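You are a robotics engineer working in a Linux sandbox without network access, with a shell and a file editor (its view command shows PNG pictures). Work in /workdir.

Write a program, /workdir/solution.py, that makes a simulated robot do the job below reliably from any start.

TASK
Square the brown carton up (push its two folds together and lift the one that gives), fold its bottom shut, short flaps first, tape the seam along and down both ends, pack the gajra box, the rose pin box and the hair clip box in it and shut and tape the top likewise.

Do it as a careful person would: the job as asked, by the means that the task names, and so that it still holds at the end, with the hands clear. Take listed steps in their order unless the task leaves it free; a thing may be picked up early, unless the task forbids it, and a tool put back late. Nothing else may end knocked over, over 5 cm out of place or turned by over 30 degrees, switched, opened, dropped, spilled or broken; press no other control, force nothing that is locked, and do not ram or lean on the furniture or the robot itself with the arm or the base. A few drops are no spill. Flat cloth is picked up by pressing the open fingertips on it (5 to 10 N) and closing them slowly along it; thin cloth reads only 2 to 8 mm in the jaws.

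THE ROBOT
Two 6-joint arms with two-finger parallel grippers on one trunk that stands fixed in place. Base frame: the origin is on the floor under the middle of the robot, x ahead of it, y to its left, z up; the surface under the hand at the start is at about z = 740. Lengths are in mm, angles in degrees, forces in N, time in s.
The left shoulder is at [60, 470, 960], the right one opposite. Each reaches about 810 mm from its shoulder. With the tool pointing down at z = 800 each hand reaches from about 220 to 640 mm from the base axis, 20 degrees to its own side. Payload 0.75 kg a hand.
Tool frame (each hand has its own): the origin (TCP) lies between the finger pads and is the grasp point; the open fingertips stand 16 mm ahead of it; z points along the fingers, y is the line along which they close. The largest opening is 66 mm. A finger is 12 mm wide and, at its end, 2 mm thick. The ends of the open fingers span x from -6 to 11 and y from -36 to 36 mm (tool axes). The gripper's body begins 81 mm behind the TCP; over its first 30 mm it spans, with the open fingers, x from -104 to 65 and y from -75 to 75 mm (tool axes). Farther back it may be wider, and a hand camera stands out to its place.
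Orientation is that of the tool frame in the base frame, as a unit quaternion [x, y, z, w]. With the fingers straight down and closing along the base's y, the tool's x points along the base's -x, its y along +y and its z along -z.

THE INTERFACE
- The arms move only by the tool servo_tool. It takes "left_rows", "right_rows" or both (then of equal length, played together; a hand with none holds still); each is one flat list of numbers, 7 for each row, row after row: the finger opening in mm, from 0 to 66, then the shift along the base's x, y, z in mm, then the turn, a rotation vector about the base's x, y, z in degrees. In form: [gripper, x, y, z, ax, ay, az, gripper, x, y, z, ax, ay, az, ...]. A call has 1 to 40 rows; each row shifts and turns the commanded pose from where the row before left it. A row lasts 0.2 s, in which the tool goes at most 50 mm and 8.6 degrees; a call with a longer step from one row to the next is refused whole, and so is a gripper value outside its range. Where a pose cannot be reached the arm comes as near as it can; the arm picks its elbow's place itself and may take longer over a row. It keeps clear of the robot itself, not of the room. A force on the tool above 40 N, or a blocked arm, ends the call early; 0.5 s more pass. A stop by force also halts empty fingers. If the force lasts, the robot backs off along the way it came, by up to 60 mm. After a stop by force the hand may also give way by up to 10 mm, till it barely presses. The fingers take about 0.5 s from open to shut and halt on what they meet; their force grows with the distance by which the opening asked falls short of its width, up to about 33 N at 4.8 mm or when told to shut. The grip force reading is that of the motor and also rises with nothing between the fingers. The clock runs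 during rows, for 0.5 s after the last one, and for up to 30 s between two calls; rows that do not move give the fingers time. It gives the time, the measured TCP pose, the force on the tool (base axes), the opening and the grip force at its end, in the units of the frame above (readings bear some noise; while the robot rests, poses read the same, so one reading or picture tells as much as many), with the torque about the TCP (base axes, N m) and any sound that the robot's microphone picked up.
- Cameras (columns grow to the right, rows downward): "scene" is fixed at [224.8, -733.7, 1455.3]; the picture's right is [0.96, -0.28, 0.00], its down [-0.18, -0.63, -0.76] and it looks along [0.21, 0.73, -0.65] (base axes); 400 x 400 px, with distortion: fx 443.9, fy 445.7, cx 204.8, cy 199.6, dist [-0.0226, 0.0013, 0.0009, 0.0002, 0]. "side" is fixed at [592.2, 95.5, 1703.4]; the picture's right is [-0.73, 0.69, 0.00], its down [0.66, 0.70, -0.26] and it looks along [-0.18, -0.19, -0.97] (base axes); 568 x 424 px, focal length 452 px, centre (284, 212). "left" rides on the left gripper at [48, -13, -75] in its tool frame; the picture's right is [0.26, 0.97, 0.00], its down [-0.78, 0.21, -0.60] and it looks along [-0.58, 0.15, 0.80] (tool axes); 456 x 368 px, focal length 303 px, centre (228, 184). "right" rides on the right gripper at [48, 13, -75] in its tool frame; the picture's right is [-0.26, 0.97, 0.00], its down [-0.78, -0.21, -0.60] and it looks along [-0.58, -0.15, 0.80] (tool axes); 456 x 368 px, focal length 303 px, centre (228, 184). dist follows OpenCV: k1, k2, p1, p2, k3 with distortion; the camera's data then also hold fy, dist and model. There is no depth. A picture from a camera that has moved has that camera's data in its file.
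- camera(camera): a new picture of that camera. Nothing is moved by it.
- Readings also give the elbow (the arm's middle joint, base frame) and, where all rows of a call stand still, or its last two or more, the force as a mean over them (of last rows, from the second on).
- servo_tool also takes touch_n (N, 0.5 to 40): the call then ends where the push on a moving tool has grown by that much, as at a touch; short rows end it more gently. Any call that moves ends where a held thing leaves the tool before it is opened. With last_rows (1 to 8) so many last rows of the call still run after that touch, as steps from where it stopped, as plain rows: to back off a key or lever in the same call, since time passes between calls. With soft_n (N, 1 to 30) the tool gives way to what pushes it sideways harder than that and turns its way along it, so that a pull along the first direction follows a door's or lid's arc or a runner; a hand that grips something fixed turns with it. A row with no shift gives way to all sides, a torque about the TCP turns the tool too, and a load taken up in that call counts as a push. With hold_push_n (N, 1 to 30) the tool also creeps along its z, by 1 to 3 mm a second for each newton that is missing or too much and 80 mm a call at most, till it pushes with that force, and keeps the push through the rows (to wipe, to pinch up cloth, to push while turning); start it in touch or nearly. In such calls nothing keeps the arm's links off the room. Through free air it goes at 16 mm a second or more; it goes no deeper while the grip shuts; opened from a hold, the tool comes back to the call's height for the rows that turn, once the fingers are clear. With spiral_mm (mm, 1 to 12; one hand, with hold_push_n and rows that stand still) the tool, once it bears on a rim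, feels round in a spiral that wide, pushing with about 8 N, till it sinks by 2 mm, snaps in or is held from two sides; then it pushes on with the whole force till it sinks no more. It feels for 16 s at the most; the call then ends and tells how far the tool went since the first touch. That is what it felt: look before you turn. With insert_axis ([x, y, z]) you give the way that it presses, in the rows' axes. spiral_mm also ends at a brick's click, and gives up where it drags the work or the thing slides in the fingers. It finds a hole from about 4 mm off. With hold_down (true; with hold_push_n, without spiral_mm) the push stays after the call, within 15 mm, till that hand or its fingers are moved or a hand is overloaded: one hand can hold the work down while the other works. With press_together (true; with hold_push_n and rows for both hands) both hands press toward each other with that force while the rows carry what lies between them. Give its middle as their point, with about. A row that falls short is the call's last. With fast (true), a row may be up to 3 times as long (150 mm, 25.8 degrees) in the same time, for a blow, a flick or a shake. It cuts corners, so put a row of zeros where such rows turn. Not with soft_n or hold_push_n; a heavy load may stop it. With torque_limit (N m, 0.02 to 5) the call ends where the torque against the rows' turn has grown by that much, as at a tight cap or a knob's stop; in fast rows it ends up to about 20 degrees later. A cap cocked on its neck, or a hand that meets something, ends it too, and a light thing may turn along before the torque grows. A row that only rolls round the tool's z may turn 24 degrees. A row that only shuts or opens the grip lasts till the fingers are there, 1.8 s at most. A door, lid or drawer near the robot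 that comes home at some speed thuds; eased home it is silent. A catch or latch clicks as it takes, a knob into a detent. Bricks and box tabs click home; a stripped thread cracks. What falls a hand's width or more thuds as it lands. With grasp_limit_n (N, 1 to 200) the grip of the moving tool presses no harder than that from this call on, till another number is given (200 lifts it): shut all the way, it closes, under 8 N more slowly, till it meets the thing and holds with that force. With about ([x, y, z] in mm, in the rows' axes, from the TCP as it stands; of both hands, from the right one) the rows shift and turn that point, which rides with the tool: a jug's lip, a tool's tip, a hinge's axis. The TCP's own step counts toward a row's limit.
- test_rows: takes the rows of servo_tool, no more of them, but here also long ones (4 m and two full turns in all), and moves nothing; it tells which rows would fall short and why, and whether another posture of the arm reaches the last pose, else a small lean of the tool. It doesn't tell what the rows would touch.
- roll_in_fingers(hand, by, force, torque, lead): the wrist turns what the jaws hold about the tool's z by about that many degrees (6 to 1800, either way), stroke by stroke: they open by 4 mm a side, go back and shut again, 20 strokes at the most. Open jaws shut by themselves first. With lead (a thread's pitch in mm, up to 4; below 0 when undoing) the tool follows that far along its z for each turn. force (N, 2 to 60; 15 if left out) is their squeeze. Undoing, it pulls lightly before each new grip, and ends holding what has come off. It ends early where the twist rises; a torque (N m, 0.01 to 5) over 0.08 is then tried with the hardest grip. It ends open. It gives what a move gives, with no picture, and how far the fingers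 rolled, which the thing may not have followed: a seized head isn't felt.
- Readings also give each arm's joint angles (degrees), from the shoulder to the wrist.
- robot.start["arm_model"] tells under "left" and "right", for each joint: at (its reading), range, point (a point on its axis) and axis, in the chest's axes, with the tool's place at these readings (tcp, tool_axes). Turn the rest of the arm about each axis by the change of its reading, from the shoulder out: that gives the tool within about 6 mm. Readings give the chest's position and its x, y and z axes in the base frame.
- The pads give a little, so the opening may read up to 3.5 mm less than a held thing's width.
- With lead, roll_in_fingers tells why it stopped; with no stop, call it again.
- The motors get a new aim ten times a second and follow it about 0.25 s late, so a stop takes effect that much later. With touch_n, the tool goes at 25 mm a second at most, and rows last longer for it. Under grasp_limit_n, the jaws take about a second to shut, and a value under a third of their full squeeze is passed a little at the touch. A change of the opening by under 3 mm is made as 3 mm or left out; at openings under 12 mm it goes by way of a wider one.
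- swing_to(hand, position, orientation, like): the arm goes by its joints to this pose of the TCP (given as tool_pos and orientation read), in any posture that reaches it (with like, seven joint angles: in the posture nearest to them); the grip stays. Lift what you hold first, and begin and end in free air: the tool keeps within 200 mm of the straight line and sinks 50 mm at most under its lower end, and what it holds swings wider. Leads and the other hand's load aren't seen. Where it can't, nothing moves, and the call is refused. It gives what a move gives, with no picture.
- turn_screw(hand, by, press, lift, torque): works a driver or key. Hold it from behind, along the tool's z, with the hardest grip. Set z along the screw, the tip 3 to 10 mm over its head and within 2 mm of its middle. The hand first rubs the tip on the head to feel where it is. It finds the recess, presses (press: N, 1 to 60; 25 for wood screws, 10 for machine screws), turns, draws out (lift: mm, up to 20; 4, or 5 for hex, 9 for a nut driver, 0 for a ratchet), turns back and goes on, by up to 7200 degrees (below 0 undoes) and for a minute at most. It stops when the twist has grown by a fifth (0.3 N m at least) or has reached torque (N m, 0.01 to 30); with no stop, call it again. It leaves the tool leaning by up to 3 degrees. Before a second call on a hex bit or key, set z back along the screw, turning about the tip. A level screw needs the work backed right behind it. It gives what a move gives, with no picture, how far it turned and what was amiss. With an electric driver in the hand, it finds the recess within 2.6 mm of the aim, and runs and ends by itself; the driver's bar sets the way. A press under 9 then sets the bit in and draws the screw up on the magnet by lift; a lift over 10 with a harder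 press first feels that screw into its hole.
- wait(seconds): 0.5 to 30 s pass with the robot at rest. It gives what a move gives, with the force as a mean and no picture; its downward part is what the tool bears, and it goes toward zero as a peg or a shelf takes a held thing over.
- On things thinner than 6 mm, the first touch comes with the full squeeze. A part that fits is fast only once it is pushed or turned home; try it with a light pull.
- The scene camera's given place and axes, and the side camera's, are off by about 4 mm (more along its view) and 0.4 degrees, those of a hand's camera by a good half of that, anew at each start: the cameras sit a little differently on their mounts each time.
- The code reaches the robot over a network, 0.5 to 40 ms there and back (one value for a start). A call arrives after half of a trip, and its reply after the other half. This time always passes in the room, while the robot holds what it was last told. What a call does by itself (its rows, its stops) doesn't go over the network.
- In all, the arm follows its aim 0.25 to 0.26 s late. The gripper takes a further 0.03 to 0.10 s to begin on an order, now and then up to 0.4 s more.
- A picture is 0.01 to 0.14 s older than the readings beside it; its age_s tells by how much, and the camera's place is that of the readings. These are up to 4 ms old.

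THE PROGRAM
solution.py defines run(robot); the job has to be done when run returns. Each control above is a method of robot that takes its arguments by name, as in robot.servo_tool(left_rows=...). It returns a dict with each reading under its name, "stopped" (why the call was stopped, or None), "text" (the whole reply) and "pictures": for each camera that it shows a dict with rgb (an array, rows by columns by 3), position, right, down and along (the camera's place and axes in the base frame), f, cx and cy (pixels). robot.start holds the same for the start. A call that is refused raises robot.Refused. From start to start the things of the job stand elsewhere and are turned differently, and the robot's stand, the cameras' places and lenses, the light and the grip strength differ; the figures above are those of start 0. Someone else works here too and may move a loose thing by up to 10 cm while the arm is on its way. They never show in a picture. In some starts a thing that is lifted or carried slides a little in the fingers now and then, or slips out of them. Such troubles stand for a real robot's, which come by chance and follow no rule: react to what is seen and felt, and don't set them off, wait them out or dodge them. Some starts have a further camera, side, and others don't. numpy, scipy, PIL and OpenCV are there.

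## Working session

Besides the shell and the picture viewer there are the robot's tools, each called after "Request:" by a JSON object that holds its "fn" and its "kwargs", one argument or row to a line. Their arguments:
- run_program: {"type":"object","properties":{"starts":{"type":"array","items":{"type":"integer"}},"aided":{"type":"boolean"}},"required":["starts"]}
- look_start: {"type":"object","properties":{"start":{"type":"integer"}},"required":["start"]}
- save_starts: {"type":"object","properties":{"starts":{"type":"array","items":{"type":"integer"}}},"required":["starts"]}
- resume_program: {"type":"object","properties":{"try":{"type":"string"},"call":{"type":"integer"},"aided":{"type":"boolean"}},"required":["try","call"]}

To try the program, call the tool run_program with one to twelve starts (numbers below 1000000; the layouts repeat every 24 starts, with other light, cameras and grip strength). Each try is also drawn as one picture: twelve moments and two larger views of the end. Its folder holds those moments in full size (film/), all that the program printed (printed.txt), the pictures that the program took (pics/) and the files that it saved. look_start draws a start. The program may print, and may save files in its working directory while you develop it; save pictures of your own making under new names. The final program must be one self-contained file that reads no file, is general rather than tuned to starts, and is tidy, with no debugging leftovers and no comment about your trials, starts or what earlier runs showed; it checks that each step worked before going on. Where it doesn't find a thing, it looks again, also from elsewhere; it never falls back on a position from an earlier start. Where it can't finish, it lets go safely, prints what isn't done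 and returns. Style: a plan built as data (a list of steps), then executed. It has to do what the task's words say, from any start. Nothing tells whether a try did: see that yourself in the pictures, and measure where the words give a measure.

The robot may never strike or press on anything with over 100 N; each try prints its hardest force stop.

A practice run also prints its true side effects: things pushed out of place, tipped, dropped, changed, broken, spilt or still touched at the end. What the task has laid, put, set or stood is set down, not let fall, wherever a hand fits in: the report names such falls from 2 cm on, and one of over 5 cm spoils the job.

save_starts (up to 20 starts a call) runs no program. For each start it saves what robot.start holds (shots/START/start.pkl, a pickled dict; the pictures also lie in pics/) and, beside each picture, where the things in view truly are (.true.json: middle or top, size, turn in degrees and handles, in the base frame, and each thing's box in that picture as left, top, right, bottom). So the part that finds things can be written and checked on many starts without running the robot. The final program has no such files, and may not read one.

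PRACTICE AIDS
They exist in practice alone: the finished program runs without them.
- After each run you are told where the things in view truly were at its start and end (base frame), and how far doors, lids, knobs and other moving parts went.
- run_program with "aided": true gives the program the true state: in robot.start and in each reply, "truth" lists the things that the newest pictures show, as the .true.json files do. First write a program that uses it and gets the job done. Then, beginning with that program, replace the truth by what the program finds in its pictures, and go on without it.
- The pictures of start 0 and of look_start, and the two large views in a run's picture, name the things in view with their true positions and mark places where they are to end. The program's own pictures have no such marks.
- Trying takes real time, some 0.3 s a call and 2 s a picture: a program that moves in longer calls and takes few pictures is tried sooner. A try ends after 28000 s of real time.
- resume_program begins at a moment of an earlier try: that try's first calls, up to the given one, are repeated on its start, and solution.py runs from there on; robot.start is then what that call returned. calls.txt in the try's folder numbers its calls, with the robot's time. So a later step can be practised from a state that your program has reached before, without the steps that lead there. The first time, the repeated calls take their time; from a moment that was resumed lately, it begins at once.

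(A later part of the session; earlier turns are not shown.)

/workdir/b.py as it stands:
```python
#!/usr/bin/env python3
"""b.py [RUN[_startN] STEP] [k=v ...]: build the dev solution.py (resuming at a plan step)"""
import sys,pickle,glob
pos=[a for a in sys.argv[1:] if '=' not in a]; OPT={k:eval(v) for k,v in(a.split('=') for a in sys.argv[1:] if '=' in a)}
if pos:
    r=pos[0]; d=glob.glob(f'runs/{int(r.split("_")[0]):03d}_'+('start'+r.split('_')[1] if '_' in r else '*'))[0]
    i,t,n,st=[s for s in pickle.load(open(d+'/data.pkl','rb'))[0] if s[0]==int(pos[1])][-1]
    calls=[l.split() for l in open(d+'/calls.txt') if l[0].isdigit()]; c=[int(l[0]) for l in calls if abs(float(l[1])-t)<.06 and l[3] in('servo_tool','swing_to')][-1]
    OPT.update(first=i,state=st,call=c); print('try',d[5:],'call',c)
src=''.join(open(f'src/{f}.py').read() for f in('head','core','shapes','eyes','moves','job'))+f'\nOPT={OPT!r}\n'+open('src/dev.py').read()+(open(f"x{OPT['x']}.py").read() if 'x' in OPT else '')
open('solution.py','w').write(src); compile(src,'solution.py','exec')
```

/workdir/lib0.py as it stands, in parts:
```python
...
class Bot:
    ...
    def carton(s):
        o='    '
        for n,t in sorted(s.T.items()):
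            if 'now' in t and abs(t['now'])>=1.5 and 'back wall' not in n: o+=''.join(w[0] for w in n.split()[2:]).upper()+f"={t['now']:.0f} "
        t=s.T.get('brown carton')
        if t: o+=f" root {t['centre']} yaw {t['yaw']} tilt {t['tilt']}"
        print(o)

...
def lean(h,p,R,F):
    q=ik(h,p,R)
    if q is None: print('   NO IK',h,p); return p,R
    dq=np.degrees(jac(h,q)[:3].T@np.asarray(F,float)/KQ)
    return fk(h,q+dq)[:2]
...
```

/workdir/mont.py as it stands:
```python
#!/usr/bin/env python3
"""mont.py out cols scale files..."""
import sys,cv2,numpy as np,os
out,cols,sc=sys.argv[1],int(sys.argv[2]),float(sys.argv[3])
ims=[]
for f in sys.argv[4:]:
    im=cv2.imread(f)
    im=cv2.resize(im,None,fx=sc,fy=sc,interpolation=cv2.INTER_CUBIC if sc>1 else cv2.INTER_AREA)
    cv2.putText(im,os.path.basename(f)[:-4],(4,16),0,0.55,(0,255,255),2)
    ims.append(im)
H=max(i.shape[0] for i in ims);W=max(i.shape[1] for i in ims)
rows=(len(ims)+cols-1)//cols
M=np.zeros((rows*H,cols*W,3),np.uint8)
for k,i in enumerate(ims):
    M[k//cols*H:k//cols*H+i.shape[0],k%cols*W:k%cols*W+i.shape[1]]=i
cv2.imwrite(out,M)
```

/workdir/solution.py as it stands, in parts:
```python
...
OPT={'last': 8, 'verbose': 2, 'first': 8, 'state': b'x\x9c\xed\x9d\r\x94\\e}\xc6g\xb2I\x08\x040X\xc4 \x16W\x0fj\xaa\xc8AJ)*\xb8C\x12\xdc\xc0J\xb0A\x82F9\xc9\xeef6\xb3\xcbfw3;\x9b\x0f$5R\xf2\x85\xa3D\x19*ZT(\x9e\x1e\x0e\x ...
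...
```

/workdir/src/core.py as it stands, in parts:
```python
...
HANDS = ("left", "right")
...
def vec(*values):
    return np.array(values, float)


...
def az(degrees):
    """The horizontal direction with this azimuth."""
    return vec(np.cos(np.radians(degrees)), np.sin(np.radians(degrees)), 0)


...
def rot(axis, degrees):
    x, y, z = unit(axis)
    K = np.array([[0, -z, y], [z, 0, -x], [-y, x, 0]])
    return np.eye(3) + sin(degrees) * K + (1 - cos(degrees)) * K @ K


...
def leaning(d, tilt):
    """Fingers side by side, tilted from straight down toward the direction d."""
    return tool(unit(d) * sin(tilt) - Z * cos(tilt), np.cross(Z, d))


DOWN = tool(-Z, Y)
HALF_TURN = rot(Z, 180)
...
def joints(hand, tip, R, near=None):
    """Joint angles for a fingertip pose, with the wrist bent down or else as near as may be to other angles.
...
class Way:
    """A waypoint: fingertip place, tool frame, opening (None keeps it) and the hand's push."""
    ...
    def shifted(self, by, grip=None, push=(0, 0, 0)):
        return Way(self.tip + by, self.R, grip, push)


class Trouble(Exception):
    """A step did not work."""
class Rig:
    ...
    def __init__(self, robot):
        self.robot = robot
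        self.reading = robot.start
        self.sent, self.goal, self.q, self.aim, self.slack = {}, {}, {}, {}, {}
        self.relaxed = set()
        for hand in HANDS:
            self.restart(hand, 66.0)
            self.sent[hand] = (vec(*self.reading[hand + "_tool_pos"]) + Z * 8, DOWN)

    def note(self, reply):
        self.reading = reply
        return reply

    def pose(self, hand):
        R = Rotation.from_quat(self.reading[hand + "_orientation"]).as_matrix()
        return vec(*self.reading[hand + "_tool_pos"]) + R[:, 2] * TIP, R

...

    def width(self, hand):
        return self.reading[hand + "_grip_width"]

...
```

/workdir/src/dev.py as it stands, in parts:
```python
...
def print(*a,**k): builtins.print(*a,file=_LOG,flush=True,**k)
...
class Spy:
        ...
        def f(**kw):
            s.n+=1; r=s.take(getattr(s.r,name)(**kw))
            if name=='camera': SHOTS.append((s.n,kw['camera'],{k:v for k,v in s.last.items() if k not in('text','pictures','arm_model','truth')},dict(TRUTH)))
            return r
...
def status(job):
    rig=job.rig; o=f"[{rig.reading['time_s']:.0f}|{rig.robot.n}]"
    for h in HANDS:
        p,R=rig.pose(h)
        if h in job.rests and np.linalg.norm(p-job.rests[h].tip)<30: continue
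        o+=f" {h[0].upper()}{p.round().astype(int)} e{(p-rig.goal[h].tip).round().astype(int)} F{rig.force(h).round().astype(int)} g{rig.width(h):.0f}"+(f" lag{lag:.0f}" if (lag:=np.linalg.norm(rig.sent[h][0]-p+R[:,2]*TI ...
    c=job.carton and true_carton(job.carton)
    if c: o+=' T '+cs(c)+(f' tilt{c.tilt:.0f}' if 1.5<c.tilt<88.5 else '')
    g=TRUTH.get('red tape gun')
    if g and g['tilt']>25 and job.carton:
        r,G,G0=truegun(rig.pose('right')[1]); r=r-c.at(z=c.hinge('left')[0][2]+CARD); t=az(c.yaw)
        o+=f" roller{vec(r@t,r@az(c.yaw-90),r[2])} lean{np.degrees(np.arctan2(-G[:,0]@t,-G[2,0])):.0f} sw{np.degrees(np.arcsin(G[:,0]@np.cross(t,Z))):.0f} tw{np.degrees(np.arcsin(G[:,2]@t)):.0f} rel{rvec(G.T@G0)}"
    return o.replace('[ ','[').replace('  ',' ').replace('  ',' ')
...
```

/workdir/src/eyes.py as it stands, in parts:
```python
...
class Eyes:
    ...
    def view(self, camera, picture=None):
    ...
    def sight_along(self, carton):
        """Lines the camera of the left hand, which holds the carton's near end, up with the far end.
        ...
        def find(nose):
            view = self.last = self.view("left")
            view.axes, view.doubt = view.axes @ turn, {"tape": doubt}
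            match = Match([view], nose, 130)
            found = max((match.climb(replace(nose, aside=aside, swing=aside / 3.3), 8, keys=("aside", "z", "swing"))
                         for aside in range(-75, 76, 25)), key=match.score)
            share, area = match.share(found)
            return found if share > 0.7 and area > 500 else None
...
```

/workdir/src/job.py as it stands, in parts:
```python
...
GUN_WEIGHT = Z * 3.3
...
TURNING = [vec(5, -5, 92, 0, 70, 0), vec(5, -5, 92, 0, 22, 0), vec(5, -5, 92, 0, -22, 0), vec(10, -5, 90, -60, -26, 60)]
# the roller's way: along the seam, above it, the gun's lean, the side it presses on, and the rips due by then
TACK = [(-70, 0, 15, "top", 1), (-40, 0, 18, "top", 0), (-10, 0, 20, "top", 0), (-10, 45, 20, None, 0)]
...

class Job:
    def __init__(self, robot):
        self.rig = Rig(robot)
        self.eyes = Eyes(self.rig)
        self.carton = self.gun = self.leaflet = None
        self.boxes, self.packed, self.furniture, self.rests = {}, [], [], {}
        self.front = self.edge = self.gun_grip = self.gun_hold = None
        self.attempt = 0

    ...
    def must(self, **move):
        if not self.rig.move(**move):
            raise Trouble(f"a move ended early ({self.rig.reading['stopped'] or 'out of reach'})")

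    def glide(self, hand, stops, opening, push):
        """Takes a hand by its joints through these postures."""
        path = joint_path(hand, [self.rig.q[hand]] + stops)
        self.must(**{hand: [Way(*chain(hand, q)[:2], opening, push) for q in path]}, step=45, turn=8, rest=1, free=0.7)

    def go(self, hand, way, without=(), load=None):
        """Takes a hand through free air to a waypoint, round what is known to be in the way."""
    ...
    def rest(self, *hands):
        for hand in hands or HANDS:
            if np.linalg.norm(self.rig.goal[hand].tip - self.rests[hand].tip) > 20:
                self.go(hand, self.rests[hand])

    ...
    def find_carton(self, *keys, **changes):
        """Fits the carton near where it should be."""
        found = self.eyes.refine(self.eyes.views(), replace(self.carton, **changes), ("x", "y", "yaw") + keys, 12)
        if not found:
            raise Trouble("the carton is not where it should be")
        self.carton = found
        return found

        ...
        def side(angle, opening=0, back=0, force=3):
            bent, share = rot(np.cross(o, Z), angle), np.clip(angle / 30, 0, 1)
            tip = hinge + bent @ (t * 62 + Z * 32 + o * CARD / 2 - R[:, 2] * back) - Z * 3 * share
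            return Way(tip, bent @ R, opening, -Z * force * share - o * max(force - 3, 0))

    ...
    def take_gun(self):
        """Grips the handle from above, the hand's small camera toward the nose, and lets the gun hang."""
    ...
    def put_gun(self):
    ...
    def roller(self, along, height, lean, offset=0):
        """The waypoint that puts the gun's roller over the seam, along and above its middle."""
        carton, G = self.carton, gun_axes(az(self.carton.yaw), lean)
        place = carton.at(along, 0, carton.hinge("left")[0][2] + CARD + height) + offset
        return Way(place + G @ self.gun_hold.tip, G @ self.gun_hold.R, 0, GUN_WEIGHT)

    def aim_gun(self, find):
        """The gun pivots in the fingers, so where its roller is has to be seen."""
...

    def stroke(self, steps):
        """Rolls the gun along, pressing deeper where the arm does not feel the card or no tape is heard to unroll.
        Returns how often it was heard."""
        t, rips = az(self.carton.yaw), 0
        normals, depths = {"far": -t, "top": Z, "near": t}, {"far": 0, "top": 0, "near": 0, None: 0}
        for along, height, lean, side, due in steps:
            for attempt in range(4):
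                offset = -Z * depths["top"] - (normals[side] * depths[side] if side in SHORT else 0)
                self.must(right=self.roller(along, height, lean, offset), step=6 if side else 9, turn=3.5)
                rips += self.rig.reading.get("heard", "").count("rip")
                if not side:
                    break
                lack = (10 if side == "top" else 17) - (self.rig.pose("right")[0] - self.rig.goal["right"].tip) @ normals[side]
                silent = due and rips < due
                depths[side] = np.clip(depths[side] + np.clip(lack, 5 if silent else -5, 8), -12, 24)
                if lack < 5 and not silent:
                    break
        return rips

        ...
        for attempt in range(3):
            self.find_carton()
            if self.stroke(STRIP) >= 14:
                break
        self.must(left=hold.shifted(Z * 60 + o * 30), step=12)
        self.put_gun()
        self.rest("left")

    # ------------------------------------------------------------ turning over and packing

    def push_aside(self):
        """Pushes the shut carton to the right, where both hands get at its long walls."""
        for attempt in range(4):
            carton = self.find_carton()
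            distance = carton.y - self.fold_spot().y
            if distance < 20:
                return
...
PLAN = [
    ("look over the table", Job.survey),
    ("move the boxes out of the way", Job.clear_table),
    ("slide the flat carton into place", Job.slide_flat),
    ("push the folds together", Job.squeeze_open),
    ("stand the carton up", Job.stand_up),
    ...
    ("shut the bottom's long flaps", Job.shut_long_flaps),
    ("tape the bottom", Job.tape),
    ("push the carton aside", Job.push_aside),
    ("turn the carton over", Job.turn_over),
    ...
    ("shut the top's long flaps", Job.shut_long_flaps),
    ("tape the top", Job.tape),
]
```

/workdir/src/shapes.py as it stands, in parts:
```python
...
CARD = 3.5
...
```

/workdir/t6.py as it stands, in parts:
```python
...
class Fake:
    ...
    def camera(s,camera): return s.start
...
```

```bash
cd /workdir && sed -n 44,80p runs/077_start1/log.txt | sed -E 's/L\[[^R]*R\[/R[/' | cut -c1-200; cat last.sh
```

```text
   [453|251] R[352 5 1072] e[22 -11 -4] F[8 1 -6] g24 lag38 T 329,0,164 sh89 f90,90,90,90 roller[-117. 14. -10.] lean41 sw10 tw-11 rel[ 5. -5. -22.]
   [454|253] R[352 5 1072] e[22 -11 -4] F[8 1 -6] g24 lag38 T 329,0,164 sh89 f90,90,90,90 roller[-117. 14. -10.] lean41 sw10 tw-11 rel[ 5. -5. -22.]
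   [454|255] R[352 5 1072] e[22 -11 -4] F[8 1 -5] g24 lag38 T 329,0,164 sh89 f90,90,90,90 roller[-117. 14. -10.] lean41 sw10 tw-11 rel[ 5. -5. -22.]
   [455|257] R[352 5 1072] e[22 -11 -4] F[9 1 -6] g24 lag38 T 329,0,164 sh89 f90,90,90,90 roller[-117. 14. -10.] lean41 sw10 tw-11 rel[ 5. -5. -22.]
   HEARD rip
   [458|259] R[274 25 1079] e[-1 -1 7] F[2 2 -1] g25 T 329,0,164 sh89 f90,90,90,90 roller[-56. 25. 11.] lean47 sw14 tw-14 rel[ 5. -5. -22.]
   [460|261] R[228 33 1071] e[-2 0 5] F[2 3 -2] g24 T 329,0,164 sh89 f90,90,90,90 roller[-21. 17. 11.] lean50 sw13 tw-13 rel[ 4. -4. -21.]
   HEARD snap
   [462|263] R[189 40 1063] e[-2 0 5] F[1 3 -2] g23 T 329,0,164 sh89 f90,90,90,90 roller[11. 15. 11.] lean53 sw13 tw-14 rel[ 3. -5. -18.]
   [463|265] R[189 40 1063] e[-2 0 5] F[1 3 -1] g23 T 329,0,164 sh89 f90,90,90,90 roller[11. 15. 11.] lean53 sw13 tw-14 rel[ 3. -5. -18.]
   [463|267] R[189 40 1063] e[-2 0 5] F[1 2 -1] g23 T 329,0,164 sh89 f90,90,90,90 roller[11. 15. 11.] lean53 sw13 tw-14 rel[ 3. -5. -18.]
   [464|269] R[189 40 1063] e[-2 0 5] F[1 2 -1] g23 T 329,0,164 sh89 f90,90,90,90 roller[11. 15. 11.] lean53 sw13 tw-14 rel[ 3. -5. -18.]
   [466|271] R[157 45 1053] e[-1 0 5] F[0 0 2] g22 T 329,0,164 sh89 f90,90,90,90 roller[33. 12. 11.] lean57 sw14 tw-14 rel[ 4. -4. -16.]
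   [467|273] R[157 45 1053] e[-1 0 6] F[1 1 1] g22 T 329,0,164 sh89 f90,90,90,90 roller[33. 12. 11.] lean57 sw14 tw-14 rel[ 4. -4. -16.]
   [468|275] R[157 45 1053] e[-1 0 6] F[1 0 2] g22 T 329,0,164 sh89 f90,90,90,90 roller[33. 12. 11.] lean57 sw14 tw-14 rel[ 4. -4. -16.]
   [468|277] R[157 45 1053] e[-1 0 6] F[1 0 2] g22 T 329,0,164 sh89 f90,90,90,90 roller[33. 12. 11.] lean57 sw14 tw-14 rel[ 4. -4. -16.]
   [470|279] R[113 52 1044] e[-1 0 1] F[0 0 1] g20 T 329,0,164 sh89 f90,90,90,90 roller[69. 13. 10.] lean60 sw15 tw-16 rel[ 3. -6. -10.]
   [472|281] R[ 76 58 1017] e[-2 -1 0] F[1 -1 0] g20 T 329,0,164 sh89 f90,90,90,90 roller[89. 13. 9.] lean69 sw17 tw-17 rel[3. -7. -9.]
   HEARD rip
   [473|283] R[69 61 994] e[-6 2 10] F[-1 -1 4] g21 T 329,0,164 sh89 f90,90,90,90 roller[85. 16. 9.] lean76 sw17 tw-17 rel[ 4. -7. -13.]
   [475|285] R[100 57 988] e[-7 3 7] F[0 2 2] g21 T 329,0,164 sh89 f90,90,90,90 roller[53. 23. 10.] lean78 sw18 tw-18 rel[ 4. -7. -15.]
   [476|287] R[108 55 988] e[-6 2 6] F[0 3 2] g21 T 329,0,164 sh89 f90,90,90,90 roller[44. 23. 11.] lean79 sw18 tw-18 rel[ 4. -7. -15.]
   [477|289] R[116 54 988] e[-6 2 6] F[0 1 2] g21 T 329,0,164 sh89 f90,90,90,90 roller[35. 23. 11.] lean79 sw17 tw-17 rel[ 4. -7. -15.]
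   [478|291] R[124 52 988] e[-6 2 6] F[-1 2 0] g21 T 329,0,164 sh89 f90,90,90,90 roller[27. 24. 10.] lean78 sw17 tw-17 rel[ 4. -7. -15.]
   [479|293] R[125 52 965] e[-5 2 12] F[0 0 5] g24 T 329,0,164 sh89 f90,90,90,90 roller[18. 29. 12.] lean86 sw18 tw-18 rel[ 3. -8. -22.]
   [480|295] R[125 52 965] e[-4 2 11] F[-1 0 4] g24 T 329,0,164 sh89 f90,90,90,90 roller[19. 29. 9.] lean85 sw18 tw-18 rel[ 3. -8. -21.]
   [481|297] R[125 52 965] e[-4 2 11] F[0 0 4] g24 T 329,0,164 sh89 f90,90,90,90 roller[19. 29. 9.] lean85 sw18 tw-18 rel[ 3. -8. -21.]
   [482|299] R[125 52 965] e[-4 2 11] F[-1 0 4] g24 T 329,0,164 sh89 f90,90,90,90 roller[19. 29. 9.] lean85 sw18 tw-18 rel[ 3. -8. -21.]
   [484|301] R[153 47 1023] e[-6 2 19] F[-3 -2 4] g26 T 329,0,164 sh89 f90,90,90,90 roller[15. 34. 10.] lean68 sw19 tw-18 rel[ 4. -8. -25.]
   [485|303] R[172 45 1049] e[-12 4 29] F[-4 -3 7] g26 T 330,2,164 sh89 f90,90,90,90 roller[15. 40. 12.] lean60 sw20 tw-18 rel[ 4. -8. -26.]
   [487|305] R[124 51 1039] e[-1 0 19] F[1 1 2] g26 T 329,0,164 sh89 f90,90,90,90 roller[53. 27. 11.] lean63 sw18 tw-17 rel[ 3. -8. -26.]
   [490|307] R[124 52 1106] e[0 1 -4] F[1 0 -7] g19 lag33 T 329,0,164 sh89 f90,90,90,90 roller[101. 11. 23.] lean42 sw14 tw-16 rel[5. -7. -7.]
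   [494|309] R[278 24 1144] e[1 -1 -2] F[-1 -3 -4] g19 T 329,0,164 sh89 f90,90,90,90 roller[7. 18. 32.] lean24 sw12 tw-15 rel[6. -6. -6.]
  carton 326,-0,165 sh88 f90,90,90,90 err -2,-0,1 T 329,0,164 sh89 f90,90,90,90
   HEARD snap
   [501|313] R[561 -47 1128] e[0 -2 2] F[-4 -3 -4] g19 lag25 T 329,0,164 sh89 f90,90,90,90 roller[-137. 26. 23.] lean-15 sw10 tw2 rel[-0. -7. -5.]
   [504|315] R[579 -51 1037] e[-2 -1 2] F[0 0 -3] g19 T 329,0,164 sh89 f90,90,90,90 roller[-134. 25. -56.] lean-22 sw10 tw1 rel[2. -7. -6.]
#!/bin/bash
# last.sh [cols scale]: print log of newest run and montage its pictures
d=$(ls -d runs/* | tail -1); echo $d; cat $d/log.txt | sed -E "s/ L \[[^]]*\] e\[[^]]*\] F\[[^]]*\] g[0-9]+/${L:-&}/" | cut -c1-${W:-200} | tail -${N:-80}
./mont.py v/a.png ${1:-3} ${2:-1.0} $(ls $d/pics/*.png | grep -v /000_ | tail -${3:-12}) 2>/dev/null
```

```bash
cd /workdir && python3 - <<'E'
import re
p='src/eyes.py'; s=open(p).read(); s=s.replace('view = self.last = self.view("left")','view = self.view("left")'); open(p,'w').write(s)
p='src/core.py'; s=open(p).read()
s=s.replace("""        self.relaxed = set()
        for hand in HANDS:
            self.restart""","""        self.relaxed, self.rips = set(), 0
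        for hand in HANDS:
            self.restart""")
s=s.replace("""        self.reading = reply
        return reply
""","""        self.reading = reply
        self.rips += reply.get("heard", "").count("rip")
        return reply
""")
s=s.replace("""    def width(self, hand):""","""    def lag(self, hand):
        return self.pose(hand)[0] - self.goal[hand].tip

    def width(self, hand):""")
open(p,'w').write(s)
p='src/job.py'; s=open(p).read()
a=s.index("    def stroke(self, steps):"); b=s.index("    # ------------------------------------------------------------ turning over")
s=s[:a]+'''    def roll(self, *places, offset=0, **how):
        """Takes the roller through places given as along, height and lean. Returns how often tape unrolled."""
        before = self.rig.rips
        self.must(right=[self.roller(*place, offset) for place in places], **{"step": 6, "turn": 3.5, "rest": 1, **how})
        return self.rig.rips - before

    def press(self, place, normal, lag, offset):
        """Pushes the roller in until the arm trails by lag. Returns the offset that this takes."""
        for attempt in range(7):
            self.roll(place, offset=offset, step=4)
            lack = lag - self.rig.lag("right") @ normal
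            if lack < 2:
                break
            offset = offset - normal * min(lack + 1, 7)
        return offset

    def tack_seam(self):
        """Tapes a patch over the seam, so that the left hand can go over to holding the carton from the side."""
        rig = self.rig
        find = self.eyes.sight_along(self.carton)
        self.take_gun()
        self.gun_hold = Way(vec(-192, 44, -28), rot(Z, -6) @ DOWN @ HALF_TURN)
        ready = self.roller(-70, 60, 15)
        self.glide("right", [joints("right", ready.tip, ready.R, TURNING[3])], 0, GUN_WEIGHT)
        self.aim_gun(find)
        before = rig.rips
        offset = self.press((-65, 6, 15), Z, 11, 0)
        self.roll((-10, 6, 18), offset=offset)
        self.roll((-10, 45, 15), (-145, 55, -5), step=12)
        if rig.rips - before < 2:
            raise Trouble("the tape does not stick")
        self.must(left=rig.goal["left"].shifted(Z * 50), step=12)
        hinge, o = self.carton.hinge("left")
        hold = Way(hinge + Z * CARD - o * 18, leaning(-o, 52), 50, -Z * 12)
        self.go("left", hold.shifted(Z * 40 + o * 15, 50))
        self.must(left=hold, step=6, rest=2)

    def tape_seam(self):
        pass

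    def end_taping(self):
        self.must(left=self.rig.goal["left"].shifted(Z * 60 + self.carton.hinge("left")[1] * 30), step=12)
        self.put_gun()
        self.rest("left")

'''+s[b:]
a=s.index("# the roller's way"); b=s.index("class Job:")
s=s[:a].rstrip()+"\n\n\n"+s[b:]
s=s.replace('''    ("tape the bottom", Job.tape),
''','''    ("tack the bottom's seam", Job.tack_seam),
    ("tape the bottom", Job.tape_seam),
    ("put the tape gun back", Job.end_taping),
''').replace('''    ("tape the top", Job.tape),
''','''    ("tack the top's seam", Job.tack_seam),
    ("tape the top", Job.tape_seam),
    ("put the tape gun back", Job.end_taping),
''')
open(p,'w').write(s)
p='src/dev.py'; s=open(p).read()
s=s.replace("        if h in job.rests and np.linalg.norm(p-job.rests[h].tip)<30: continue\n","        if h in job.rests and np.linalg.norm(p-job.rests[h].tip)<30: continue\n        if h not in OPT.get('hands',HANDS): continue\n")
open(p,'w').write(s)
E
cat > x1.py <<'E'
def show(job,tag):
    job.rig.robot.camera(camera='side'); t=az(job.carton.yaw); l=job.rig.lag('right')
    print(tag,f'lag {l@t:.0f},{l[2]:.0f} g{job.rig.width("right"):.0f} T',re.sub(r' sh\d+ f[\d,-]+','',status(job).split(' T ')[-1]))
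import re
def exp(job):
    job.find_carton()
    def R(*p,**k): job.roll(p,**k); show(job,str(p))
    job.roll((-145,-35,-12),step=9,free=.7); show(job,'far')
    for s in range(-130,-89,6): R(s,-35,-12,step=4)
    for z in (-20,-5,10): R(-94,z,-12)
    R(-100,45,0); R(-70,45,15); R(-70,10,15); R(-70,0,15)
    for s in (-82,-94,-106,-118): R(s,0,15)
    job.roll((-125,45,15),(-70,45,15),step=10); R(-70,0,15)
    for s in (-30,10,50,80,95,110,125): R(s,0,20)
    R(135,10,40); R(135,-10,67)
    for s in range(122,90,-6): R(s,-10,67,step=4)
    for z in (-25,-40,-25,-10): R(92,z,67)
    R(140,-10,60); R(140,55,42); R(40,70,25)
PLAN[9]=('exp',exp)
E
./b.py 73 8 last=10 x=1
```

```text
try 073_start1 call 170
```

Request:
{"fn": "resume_program", "kwargs": {
  "try": "073_start1",
  "call": 170,
  "aided": true
}}

```text
start 1: the program ran to its end; ended at 541 s after 124 calls; force stops 0; side effects: none; picture: runs/078_start1/film.png
truly, at the start (base frame, mm): brown carton middle [399.0, -132.0, 742.0], turned -96.0 degrees; gajra box middle [331.0, 94.0, 758.0], turned -87.0 degrees; brown carton inside top [360.0, -128.0, 813.0], turned -96.0 degrees; rose pin box middle [476.0, 47.0, 755.0], turned -46.0 degrees; hair clip box middle [611.0, 98.0, 757.0], turned 100.0 degrees; brown carton back wall middle [385.0, -271.0, 751.0], turned to 178.0 degrees (shut 90.0, open 0.0); brown carton back bottom flap middle [304.0, -263.0, 751.0], turned to 0.0 degrees (shut 90.0, open 0.0); brown carton right bottom flap middle [305.0, -293.0, 744.0], turned to -0.0 degrees (shut 90.0, open 0.0); brown carton front bottom flap middle [318.0, -124.0, 742.0], turned to 0.0 degrees (shut 90.0, open 0.0); brown carton left wall middle [402.0, -102.0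, 748.0], turned to 2.0 degrees (shut 90.0, open 0.0); brown carton left bottom flap middle [325.0, -94.0, 748.0], turned to 0.0 degrees (shut 90.0, open 0.0); brown carton back top flap middle [466.0, -279.0, 751.0], turned to 0.0 degrees (shut 90.0, open 0.0); brown carton front top flap middle [480.0, -140.0, 742.0], turned to 0.0 degrees (shut 90.0, open 0.0); brown carton left top flap middle [479.0, -110.0, 748.0], turned to 0.0 degrees (shut 90.0, open 0.0); red tape gun middle [471.0, -481.0, 769.0], turned 2.0 degrees; carton leaflet middle [741.0, -231.0, 873.0], turned -89.0 degrees
truly, at the end (base frame, mm): brown carton middle [344.0, -79.0, 856.0], turned -11.0 degrees; gajra box middle [321.0, 153.0, 758.0], turned -180.0 degrees; brown carton inside top [358.0, -9.0, 896.0], turned -11.0 degrees; rose pin box middle [461.0, 154.0, 755.0], turned 0.0 degrees; hair clip box middle [611.0, 98.0, 757.0], turned 100.0 degrees; red tape gun middle [475.0, -471.0, 769.0], turned 14.0 degrees; silk kerchief middle [463.0, -741.0, 765.0], its own corners [[355.0, -760.0, 804.0], [375.0, -645.0, 740.0], [603.0, -779.0, 741.0], [513.0, -865.0, 776.0]], 27% lying open; brown carton back wall middle [373.0, 62.0, 856.0], turned to 90.7 degrees (shut 90.0, open 0.0); brown carton back bottom flap middle [366.0, 26.0, 902.0], turned to 90.3 degrees (shut 90.0, open 0.0); brown carton left bottom flap middle [294.0, 3.0, 898.0], turned to 90.0 degrees (shut 90.0, open 0.0); brown carton left wall middle [259.0, 10.0, 856.0], turned to 89.3 degrees (shut 90.0, open 0.0); brown carton back top flap middle [373.0, 61.0, 775.0], turned to 0.3 degrees (shut 90.0, open 0.0)
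truly, parts that move: brown carton back wall turns from 90 (shut) to 0 (open) degrees: 178 at the start, 90.7 to 178 on the way, 90.7 at the end; brown carton back bottom flap turns from 90 (shut) to 0 (open) degrees: 0 at the start, 0 to 90.3 on the way, 90.3 at the end; brown carton right bottom flap turns from 90 (shut) to 0 (open) degrees: -0 at the start, -0 to 90 on the way, 90 at the end; brown carton front bottom flap turns from 90 (shut) to 0 (open) degrees: 0 at the start, 0 to 90.3 on the way, 90.3 at the end; brown carton left wall turns from 90 (shut) to 0 (open) degrees: 2 at the start, 2 to 89.3 on the way, 89.3 at the end; brown carton left bottom flap turns from 90 (shut) to 0 (open) degrees: 0 at the start, 0 to 90 on the way, 90 at the end; brown carton back top flap turns from 90 (shut) to 0 (open) degrees: 0 at the start, 0 to 3.5 on the way, 0.3 at the end; brown carton front top flap turns from 90 (shut) to 0 (open) degrees: 0 at the start, -1.4 to 0 on the way, -0.2 at the end
```

```bash
cd /workdir && cat runs/078_start1/log.txt | cut -c1-170
```

```text
== 8 tack the bottom's seam [367|172] L[273 -3 908] e[-2 -3 3] F[1 -2 20] g65 T 364,-10,170 sh89 f90,90,90,90
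  gun red t 469,-477,2 err -2,4,0
  nose -42,2 sw-11 364,-10,170 sh89 f90,90,90,90 roller[-56. 44. 47.] lean14 sw12 tw-6 rel[ 1. -11. -6.]
  nose 8,-6 sw4 364,-10,170 sh89 f90,90,90,90 roller[-64. -6. 24.] lean14 sw0 tw-3 rel[ 2. -11. -6.]
  nose -2,10 sw-0 364,-10,170 sh89 f90,90,90,90 roller[-66. 5. 40.] lean16 sw5 tw-4 rel[ 1. -11. -6.]
  nose 0,1 sw-1 364,-10,170 sh89 f90,90,90,90 roller[-63. 3. 32.] lean15 sw4 tw-2 rel[-0. -11. -6.]
   HEARD rip
   HEARD rip rip
   HEARD snap
== 9 exp [423|198] L[364 43 912] e[-4 1 7] F[-1 1 20] g50 lag26 R[560 -22 1149] e[-2 -1 6] F[-5 -3 -5] g20 T 359,-8,168 sh89 f90,90,90,90 roller[-139. 7. 52.] lean-5 sw3 
  carton 353,-6,170 sh88 f90,90,90,90 err -6,1,2 T 359,-8,168 sh89 f90,90,90,90
far lag 1,7 g20 T 359,-8,168 roller[-135. 7. -38.] lean-11 sw3 tw-1 rel[ 0. -10. -6.]
(-130, -35, -12) lag 1,-9 g20 T 359,-8,168 roller[-115. 4. -50.] lean-13 sw2 tw-1 rel[-0. -10. -5.]
(-124, -35, -12) lag -3,-9 g20 T 359,-8,168 roller[-115. 3. -50.] lean-12 sw2 tw-1 rel[-0. -10. -5.]
(-118, -35, -12) lag -6,-7 g20 T 359,-8,168 roller[-115. 2. -51.] lean-11 sw2 tw-1 rel[ 0. -11. -6.]
(-112, -35, -12) lag -9,-7 g20 T 358,-8,168 roller[-116. 1. -52.] lean-10 sw3 tw-0 rel[ 0. -11. -7.]
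(-106, -35, -12) lag -13,-7 g20 T 358,-8,168 roller[-113. -0. -51.] lean-10 sw3 tw0 rel[ 0. -11. -7.]
(-100, -35, -12) lag -15,-6 g20 T 358,-8,168 roller[-116. -1. -54.] lean-8 sw3 tw0 rel[-0. -11. -9.]
(-94, -35, -12) lag -17,-5 g21 T 358,-8,168 roller[-116. -2. -54.] lean-7 sw3 tw0 rel[ 0. -11. -9.]
(-94, -20, -12) lag -15,-7 g21 T 358,-8,168 roller[-115. -1. -42.] lean-7 sw3 tw-0 rel[ 0. -11. -11.]
(-94, -5, -12) lag -15,-9 g21 T 358,-8,168 roller[-115. -2. -29.] lean-6 sw3 tw0 rel[-0. -11. -10.]
(-94, 10, -12) lag -15,-8 g21 T 358,-8,168 roller[-115. -0. -13.] lean-7 sw3 tw-0 rel[ 0. -11. -10.]
   HEARD rip
(-100, 45, 0) lag 0,-9 g20 T 358,-8,168 roller[-87. 8. 30.] lean-1 sw3 tw-2 rel[ 0. -11. -6.]
(-70, 45, 15) lag 2,-8 g20 T 358,-8,168 roller[-58. 7. 34.] lean15 sw4 tw-4 rel[ 1. -12. -6.]
(-70, 10, 15) lag 4,5 g20 T 358,-8,168 roller[-58. 10. 12.] lean15 sw5 tw-5 rel[ 2. -11. -6.]
   HEARD rip
(-70, 0, 15) lag 5,15 g20 T 358,-8,168 roller[-58. 10. 12.] lean15 sw5 tw-5 rel[ 2. -10. -6.]
   HEARD rip
(-82, 0, 15) lag 5,15 g20 T 358,-8,168 roller[-69. 11. 12.] lean15 sw5 tw-5 rel[ 2. -10. -6.]
   HEARD rip
(-94, 0, 15) lag 3,15 g20 T 358,-8,168 roller[-82. 10. 12.] lean15 sw5 tw-4 rel[ 1. -10. -6.]
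(-106, 0, 15) lag 5,15 g20 T 358,-8,168 roller[-93. 8. 11.] lean15 sw4 tw-4 rel[2. -9. -6.]
(-118, 0, 15) lag -5,0 g20 T 358,-8,168 roller[-114. -3. -3.] lean15 sw2 tw-4 rel[2. -9. -6.]
   HEARD rip
(-70, 0, 15) lag 4,14 g20 T 358,-8,168 roller[-59. 3. 11.] lean15 sw3 tw-3 rel[1. -8. -6.]
   HEARD rip
(-30, 0, 20) lag 1,11 g20 T 358,-8,168 roller[-25. -3. 11.] lean21 sw2 tw-3 rel[2. -8. -6.]
   HEARD rip
(10, 0, 20) lag 1,11 g20 T 358,-8,168 roller[14. -4. 11.] lean22 sw2 tw-3 rel[2. -8. -7.]
   HEARD rip rip
(50, 0, 20) lag 2,10 g20 T 358,-8,168 roller[56. -7. 11.] lean21 sw2 tw-3 rel[1. -8. -6.]
   HEARD rip
(80, 0, 20) lag 1,10 g20 T 358,-8,168 roller[83. -7. 11.] lean22 sw3 tw-4 rel[2. -8. -7.]
   HEARD rip
(95, 0, 20) lag 1,9 g20 T 358,-8,168 roller[98. -8. 11.] lean22 sw2 tw-4 rel[1. -8. -7.]
(110, 0, 20) lag 2,-1 g20 T 358,-8,168 roller[117. -13. 1.] lean21 sw1 tw-4 rel[1. -8. -7.]
(125, 0, 20) lag 2,-5 g20 T 358,-8,168 roller[133. -14. -3.] lean20 sw1 tw-3 rel[0. -8. -6.]
(135, 10, 40) lag 3,-5 g20 T 358,-8,168 roller[139. -16. 12.] lean41 sw1 tw-2 rel[-0. -8. -7.]
(135, -10, 67) lag 0,-6 g20 T 358,-8,168 roller[142. -19. -4.] lean68 sw2 tw-2 rel[-0. -8. -7.]
(122, -10, 67) lag 1,-7 g20 T 358,-8,168 roller[130. -16. -7.] lean68 sw2 tw-2 rel[-0. -8. -7.]
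(116, -10, 67) lag 1,-7 g20 T 358,-8,168 roller[124. -16. -6.] lean68 sw2 tw-2 rel[-0. -8. -7.]
(110, -10, 67) lag 1,-6 g20 T 358,-8,168 roller[118. -16. -5.] lean68 sw2 tw-2 rel[-0. -8. -7.]
(104, -10, 67) lag 5,-5 g20 T 358,-8,168 roller[117. -16. -5.] lean67 sw2 tw-2 rel[-0. -8. -6.]
(98, -10, 67) lag 10,-4 g20 T 358,-8,168 roller[117. -11. -7.] lean66 sw3 tw-3 rel[-1. -8. -6.]
(92, -10, 67) lag 13,-5 g20 T 358,-8,168 roller[116. -21. -11.] lean65 sw0 tw1 rel[-4. -5. -5.]
(92, -25, 67) lag 12,-1 g20 T 358,-8,168 roller[116. -21. -22.] lean65 sw0 tw1 rel[-4. -5. -4.]
(92, -40, 67) lag 12,-1 g20 T 358,-8,168 roller[116. -22. -38.] lean65 sw0 tw1 rel[-3. -5. -4.]
(92, -25, 67) lag 11,-6 g20 T 358,-8,168 roller[116. -25. -29.] lean65 sw-1 tw1 rel[-4. -5. -4.]
(92, -10, 67) lag 10,-5 g20 T 358,-8,168 roller[116. -23. -15.] lean64 sw-1 tw1 rel[-4. -5. -4.]
(140, -10, 60) lag 3,-7 g19 T 358,-8,168 roller[151. -19. -11.] lean60 sw1 tw1 rel[-5. -8. -5.]
(140, 55, 42) lag 2,-6 g19 T 358,-8,168 roller[147. -20. 53.] lean42 sw0 tw1 rel[-4. -7. -6.]
(40, 70, 25) lag 2,-5 g19 T 358,-8,168 roller[55. -16. 64.] lean24 sw-0 tw0 rel[-2. -7. -5.]
== 10 put the tape gun back [505|285] L[364 43 912] e[-3 1 7] F[-1 1 21] g50 lag26 R[274 24 1158] e[-2 -1 -5] F[-2 -2 -4] g19 T 358,-8,168 sh89 f90,90,90,90 roller[55. -1
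   HEARD snap
== END [541|294] T 358,-8,168 sh89 f90,90,90,90
real 224s
```

```bash
cd /workdir && ls runs/078_start1 runs/078_start1/film; cat crop.py mont.py; ls runs/078_start1/pics | tail -3
```

```text
runs/078_start1:
calls.txt
data.pkl
film
film.png
log.txt
pics
printed.txt
solution.py

runs/078_start1/film:
00_362s.png
01_367s.png
02_388s.png
03_388s.png
04_412s.png
05_423s.png
06_445s.png
07_469s.png
08_495s.png
09_495s.png
10_521s.png
11_541s.png
#!/usr/bin/env python3
"""crop.py scale  file:x0,y0,x1,y1 ... -> v/b.png (files relative to newest run's pics)"""
import sys,glob,os; from PIL import Image
d=sorted(glob.glob('runs/*'))[-1]+'/pics/'; k=float(sys.argv[1]); ims=[]
for a in sys.argv[2:]:
    f,b=a.split(':'); f=f if os.path.exists(f) else glob.glob(d+f+'*.png')[0]; im=Image.open(f).convert('RGB').crop(tuple(map(int,b.split(',')))); ims.append(im.resize((int(im.width*k),int(im.height*k)),Image.LANCZOS))
o=Image.new('RGB',(sum(i.width for i in ims),max(i.height for i in ims))); x=0
for i in ims: o.paste(i,(x,0)); x+=i.width
o.save('v/b.png')
#!/usr/bin/env python3
"""mont.py out cols scale files..."""
import sys,cv2,numpy as np,os
out,cols,sc=sys.argv[1],int(sys.argv[2]),float(sys.argv[3])
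ims=[]
for f in sys.argv[4:]:
    im=cv2.imread(f)
    im=cv2.resize(im,None,fx=sc,fy=sc,interpolation=cv2.INTER_CUBIC if sc>1 else cv2.INTER_AREA)
    cv2.putText(im,os.path.basename(f)[:-4],(4,16),0,0.55,(0,255,255),2)
    ims.append(im)
H=max(i.shape[0] for i in ims);W=max(i.shape[1] for i in ims)
rows=(len(ims)+cols-1)//cols
M=np.zeros((rows*H,cols*W,3),np.uint8)
for k,i in enumerate(ims):
    M[k//cols*H:k//cols*H+i.shape[0],k%cols*W:k%cols*W+i.shape[1]]=i
cv2.imwrite(out,M)
331_side.png
333_side.json
333_side.png
```

View /workdir/runs/078_start1/film.png

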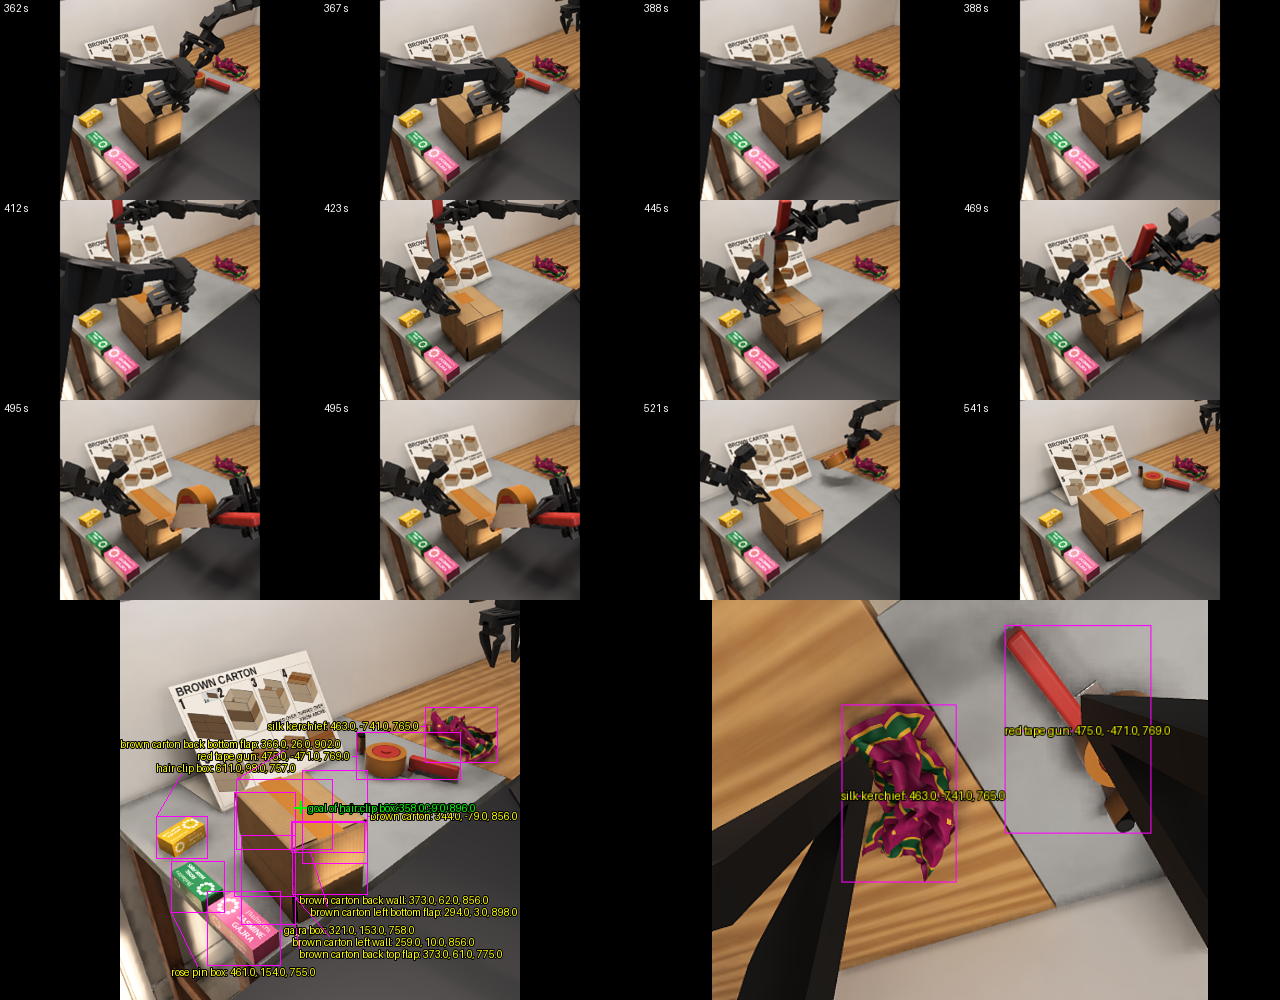

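```bash
cd /workdir && python3 -c "
from PIL import Image
print(Image.open('runs/078_start1/film/11_541s.png').size)"; ./crop.py 4 runs/078_start1/film/11_541s.png:100,140,260,320 runs/078_start1/film/06_445s.png:100,100,260,280; grep -n "rip" runs/07[5-8]*/calls.txt | head -5; head -c 600 runs/078_start1/calls.txt
```

```text
(640, 400)
1 3.8 s servo_tool
2 8.4 s servo_tool
3 8.4 s camera
4 8.4 s camera
5 10.4 s camera
6 10.5 s camera
7 16.4 s servo_tool
8 16.4 s camera
9 18.6 s servo_tool
10 21.9 s servo_tool
11 23.7 s servo_tool
12 28.7 s servo_tool
13 31.4 s servo_tool
14 32.9 s servo_tool
15 34.4 s servo_tool
16 37.8 s servo_tool
17 37.8 s camera
18 37.9 s camera
19 42.2 s servo_tool
20 42.2 s camera
21 44.4 s servo_tool
22 48.1 s servo_tool
23 50.0 s servo_tool
24 53.8 s servo_tool
25 55.9 s servo_tool
26 57.5 s servo_tool
27 59.0 s servo_tool
28 62.8 s servo_tool
29 62.8 s camera
30 62.8 s camera
31 67.5 s servo_tool
32
```

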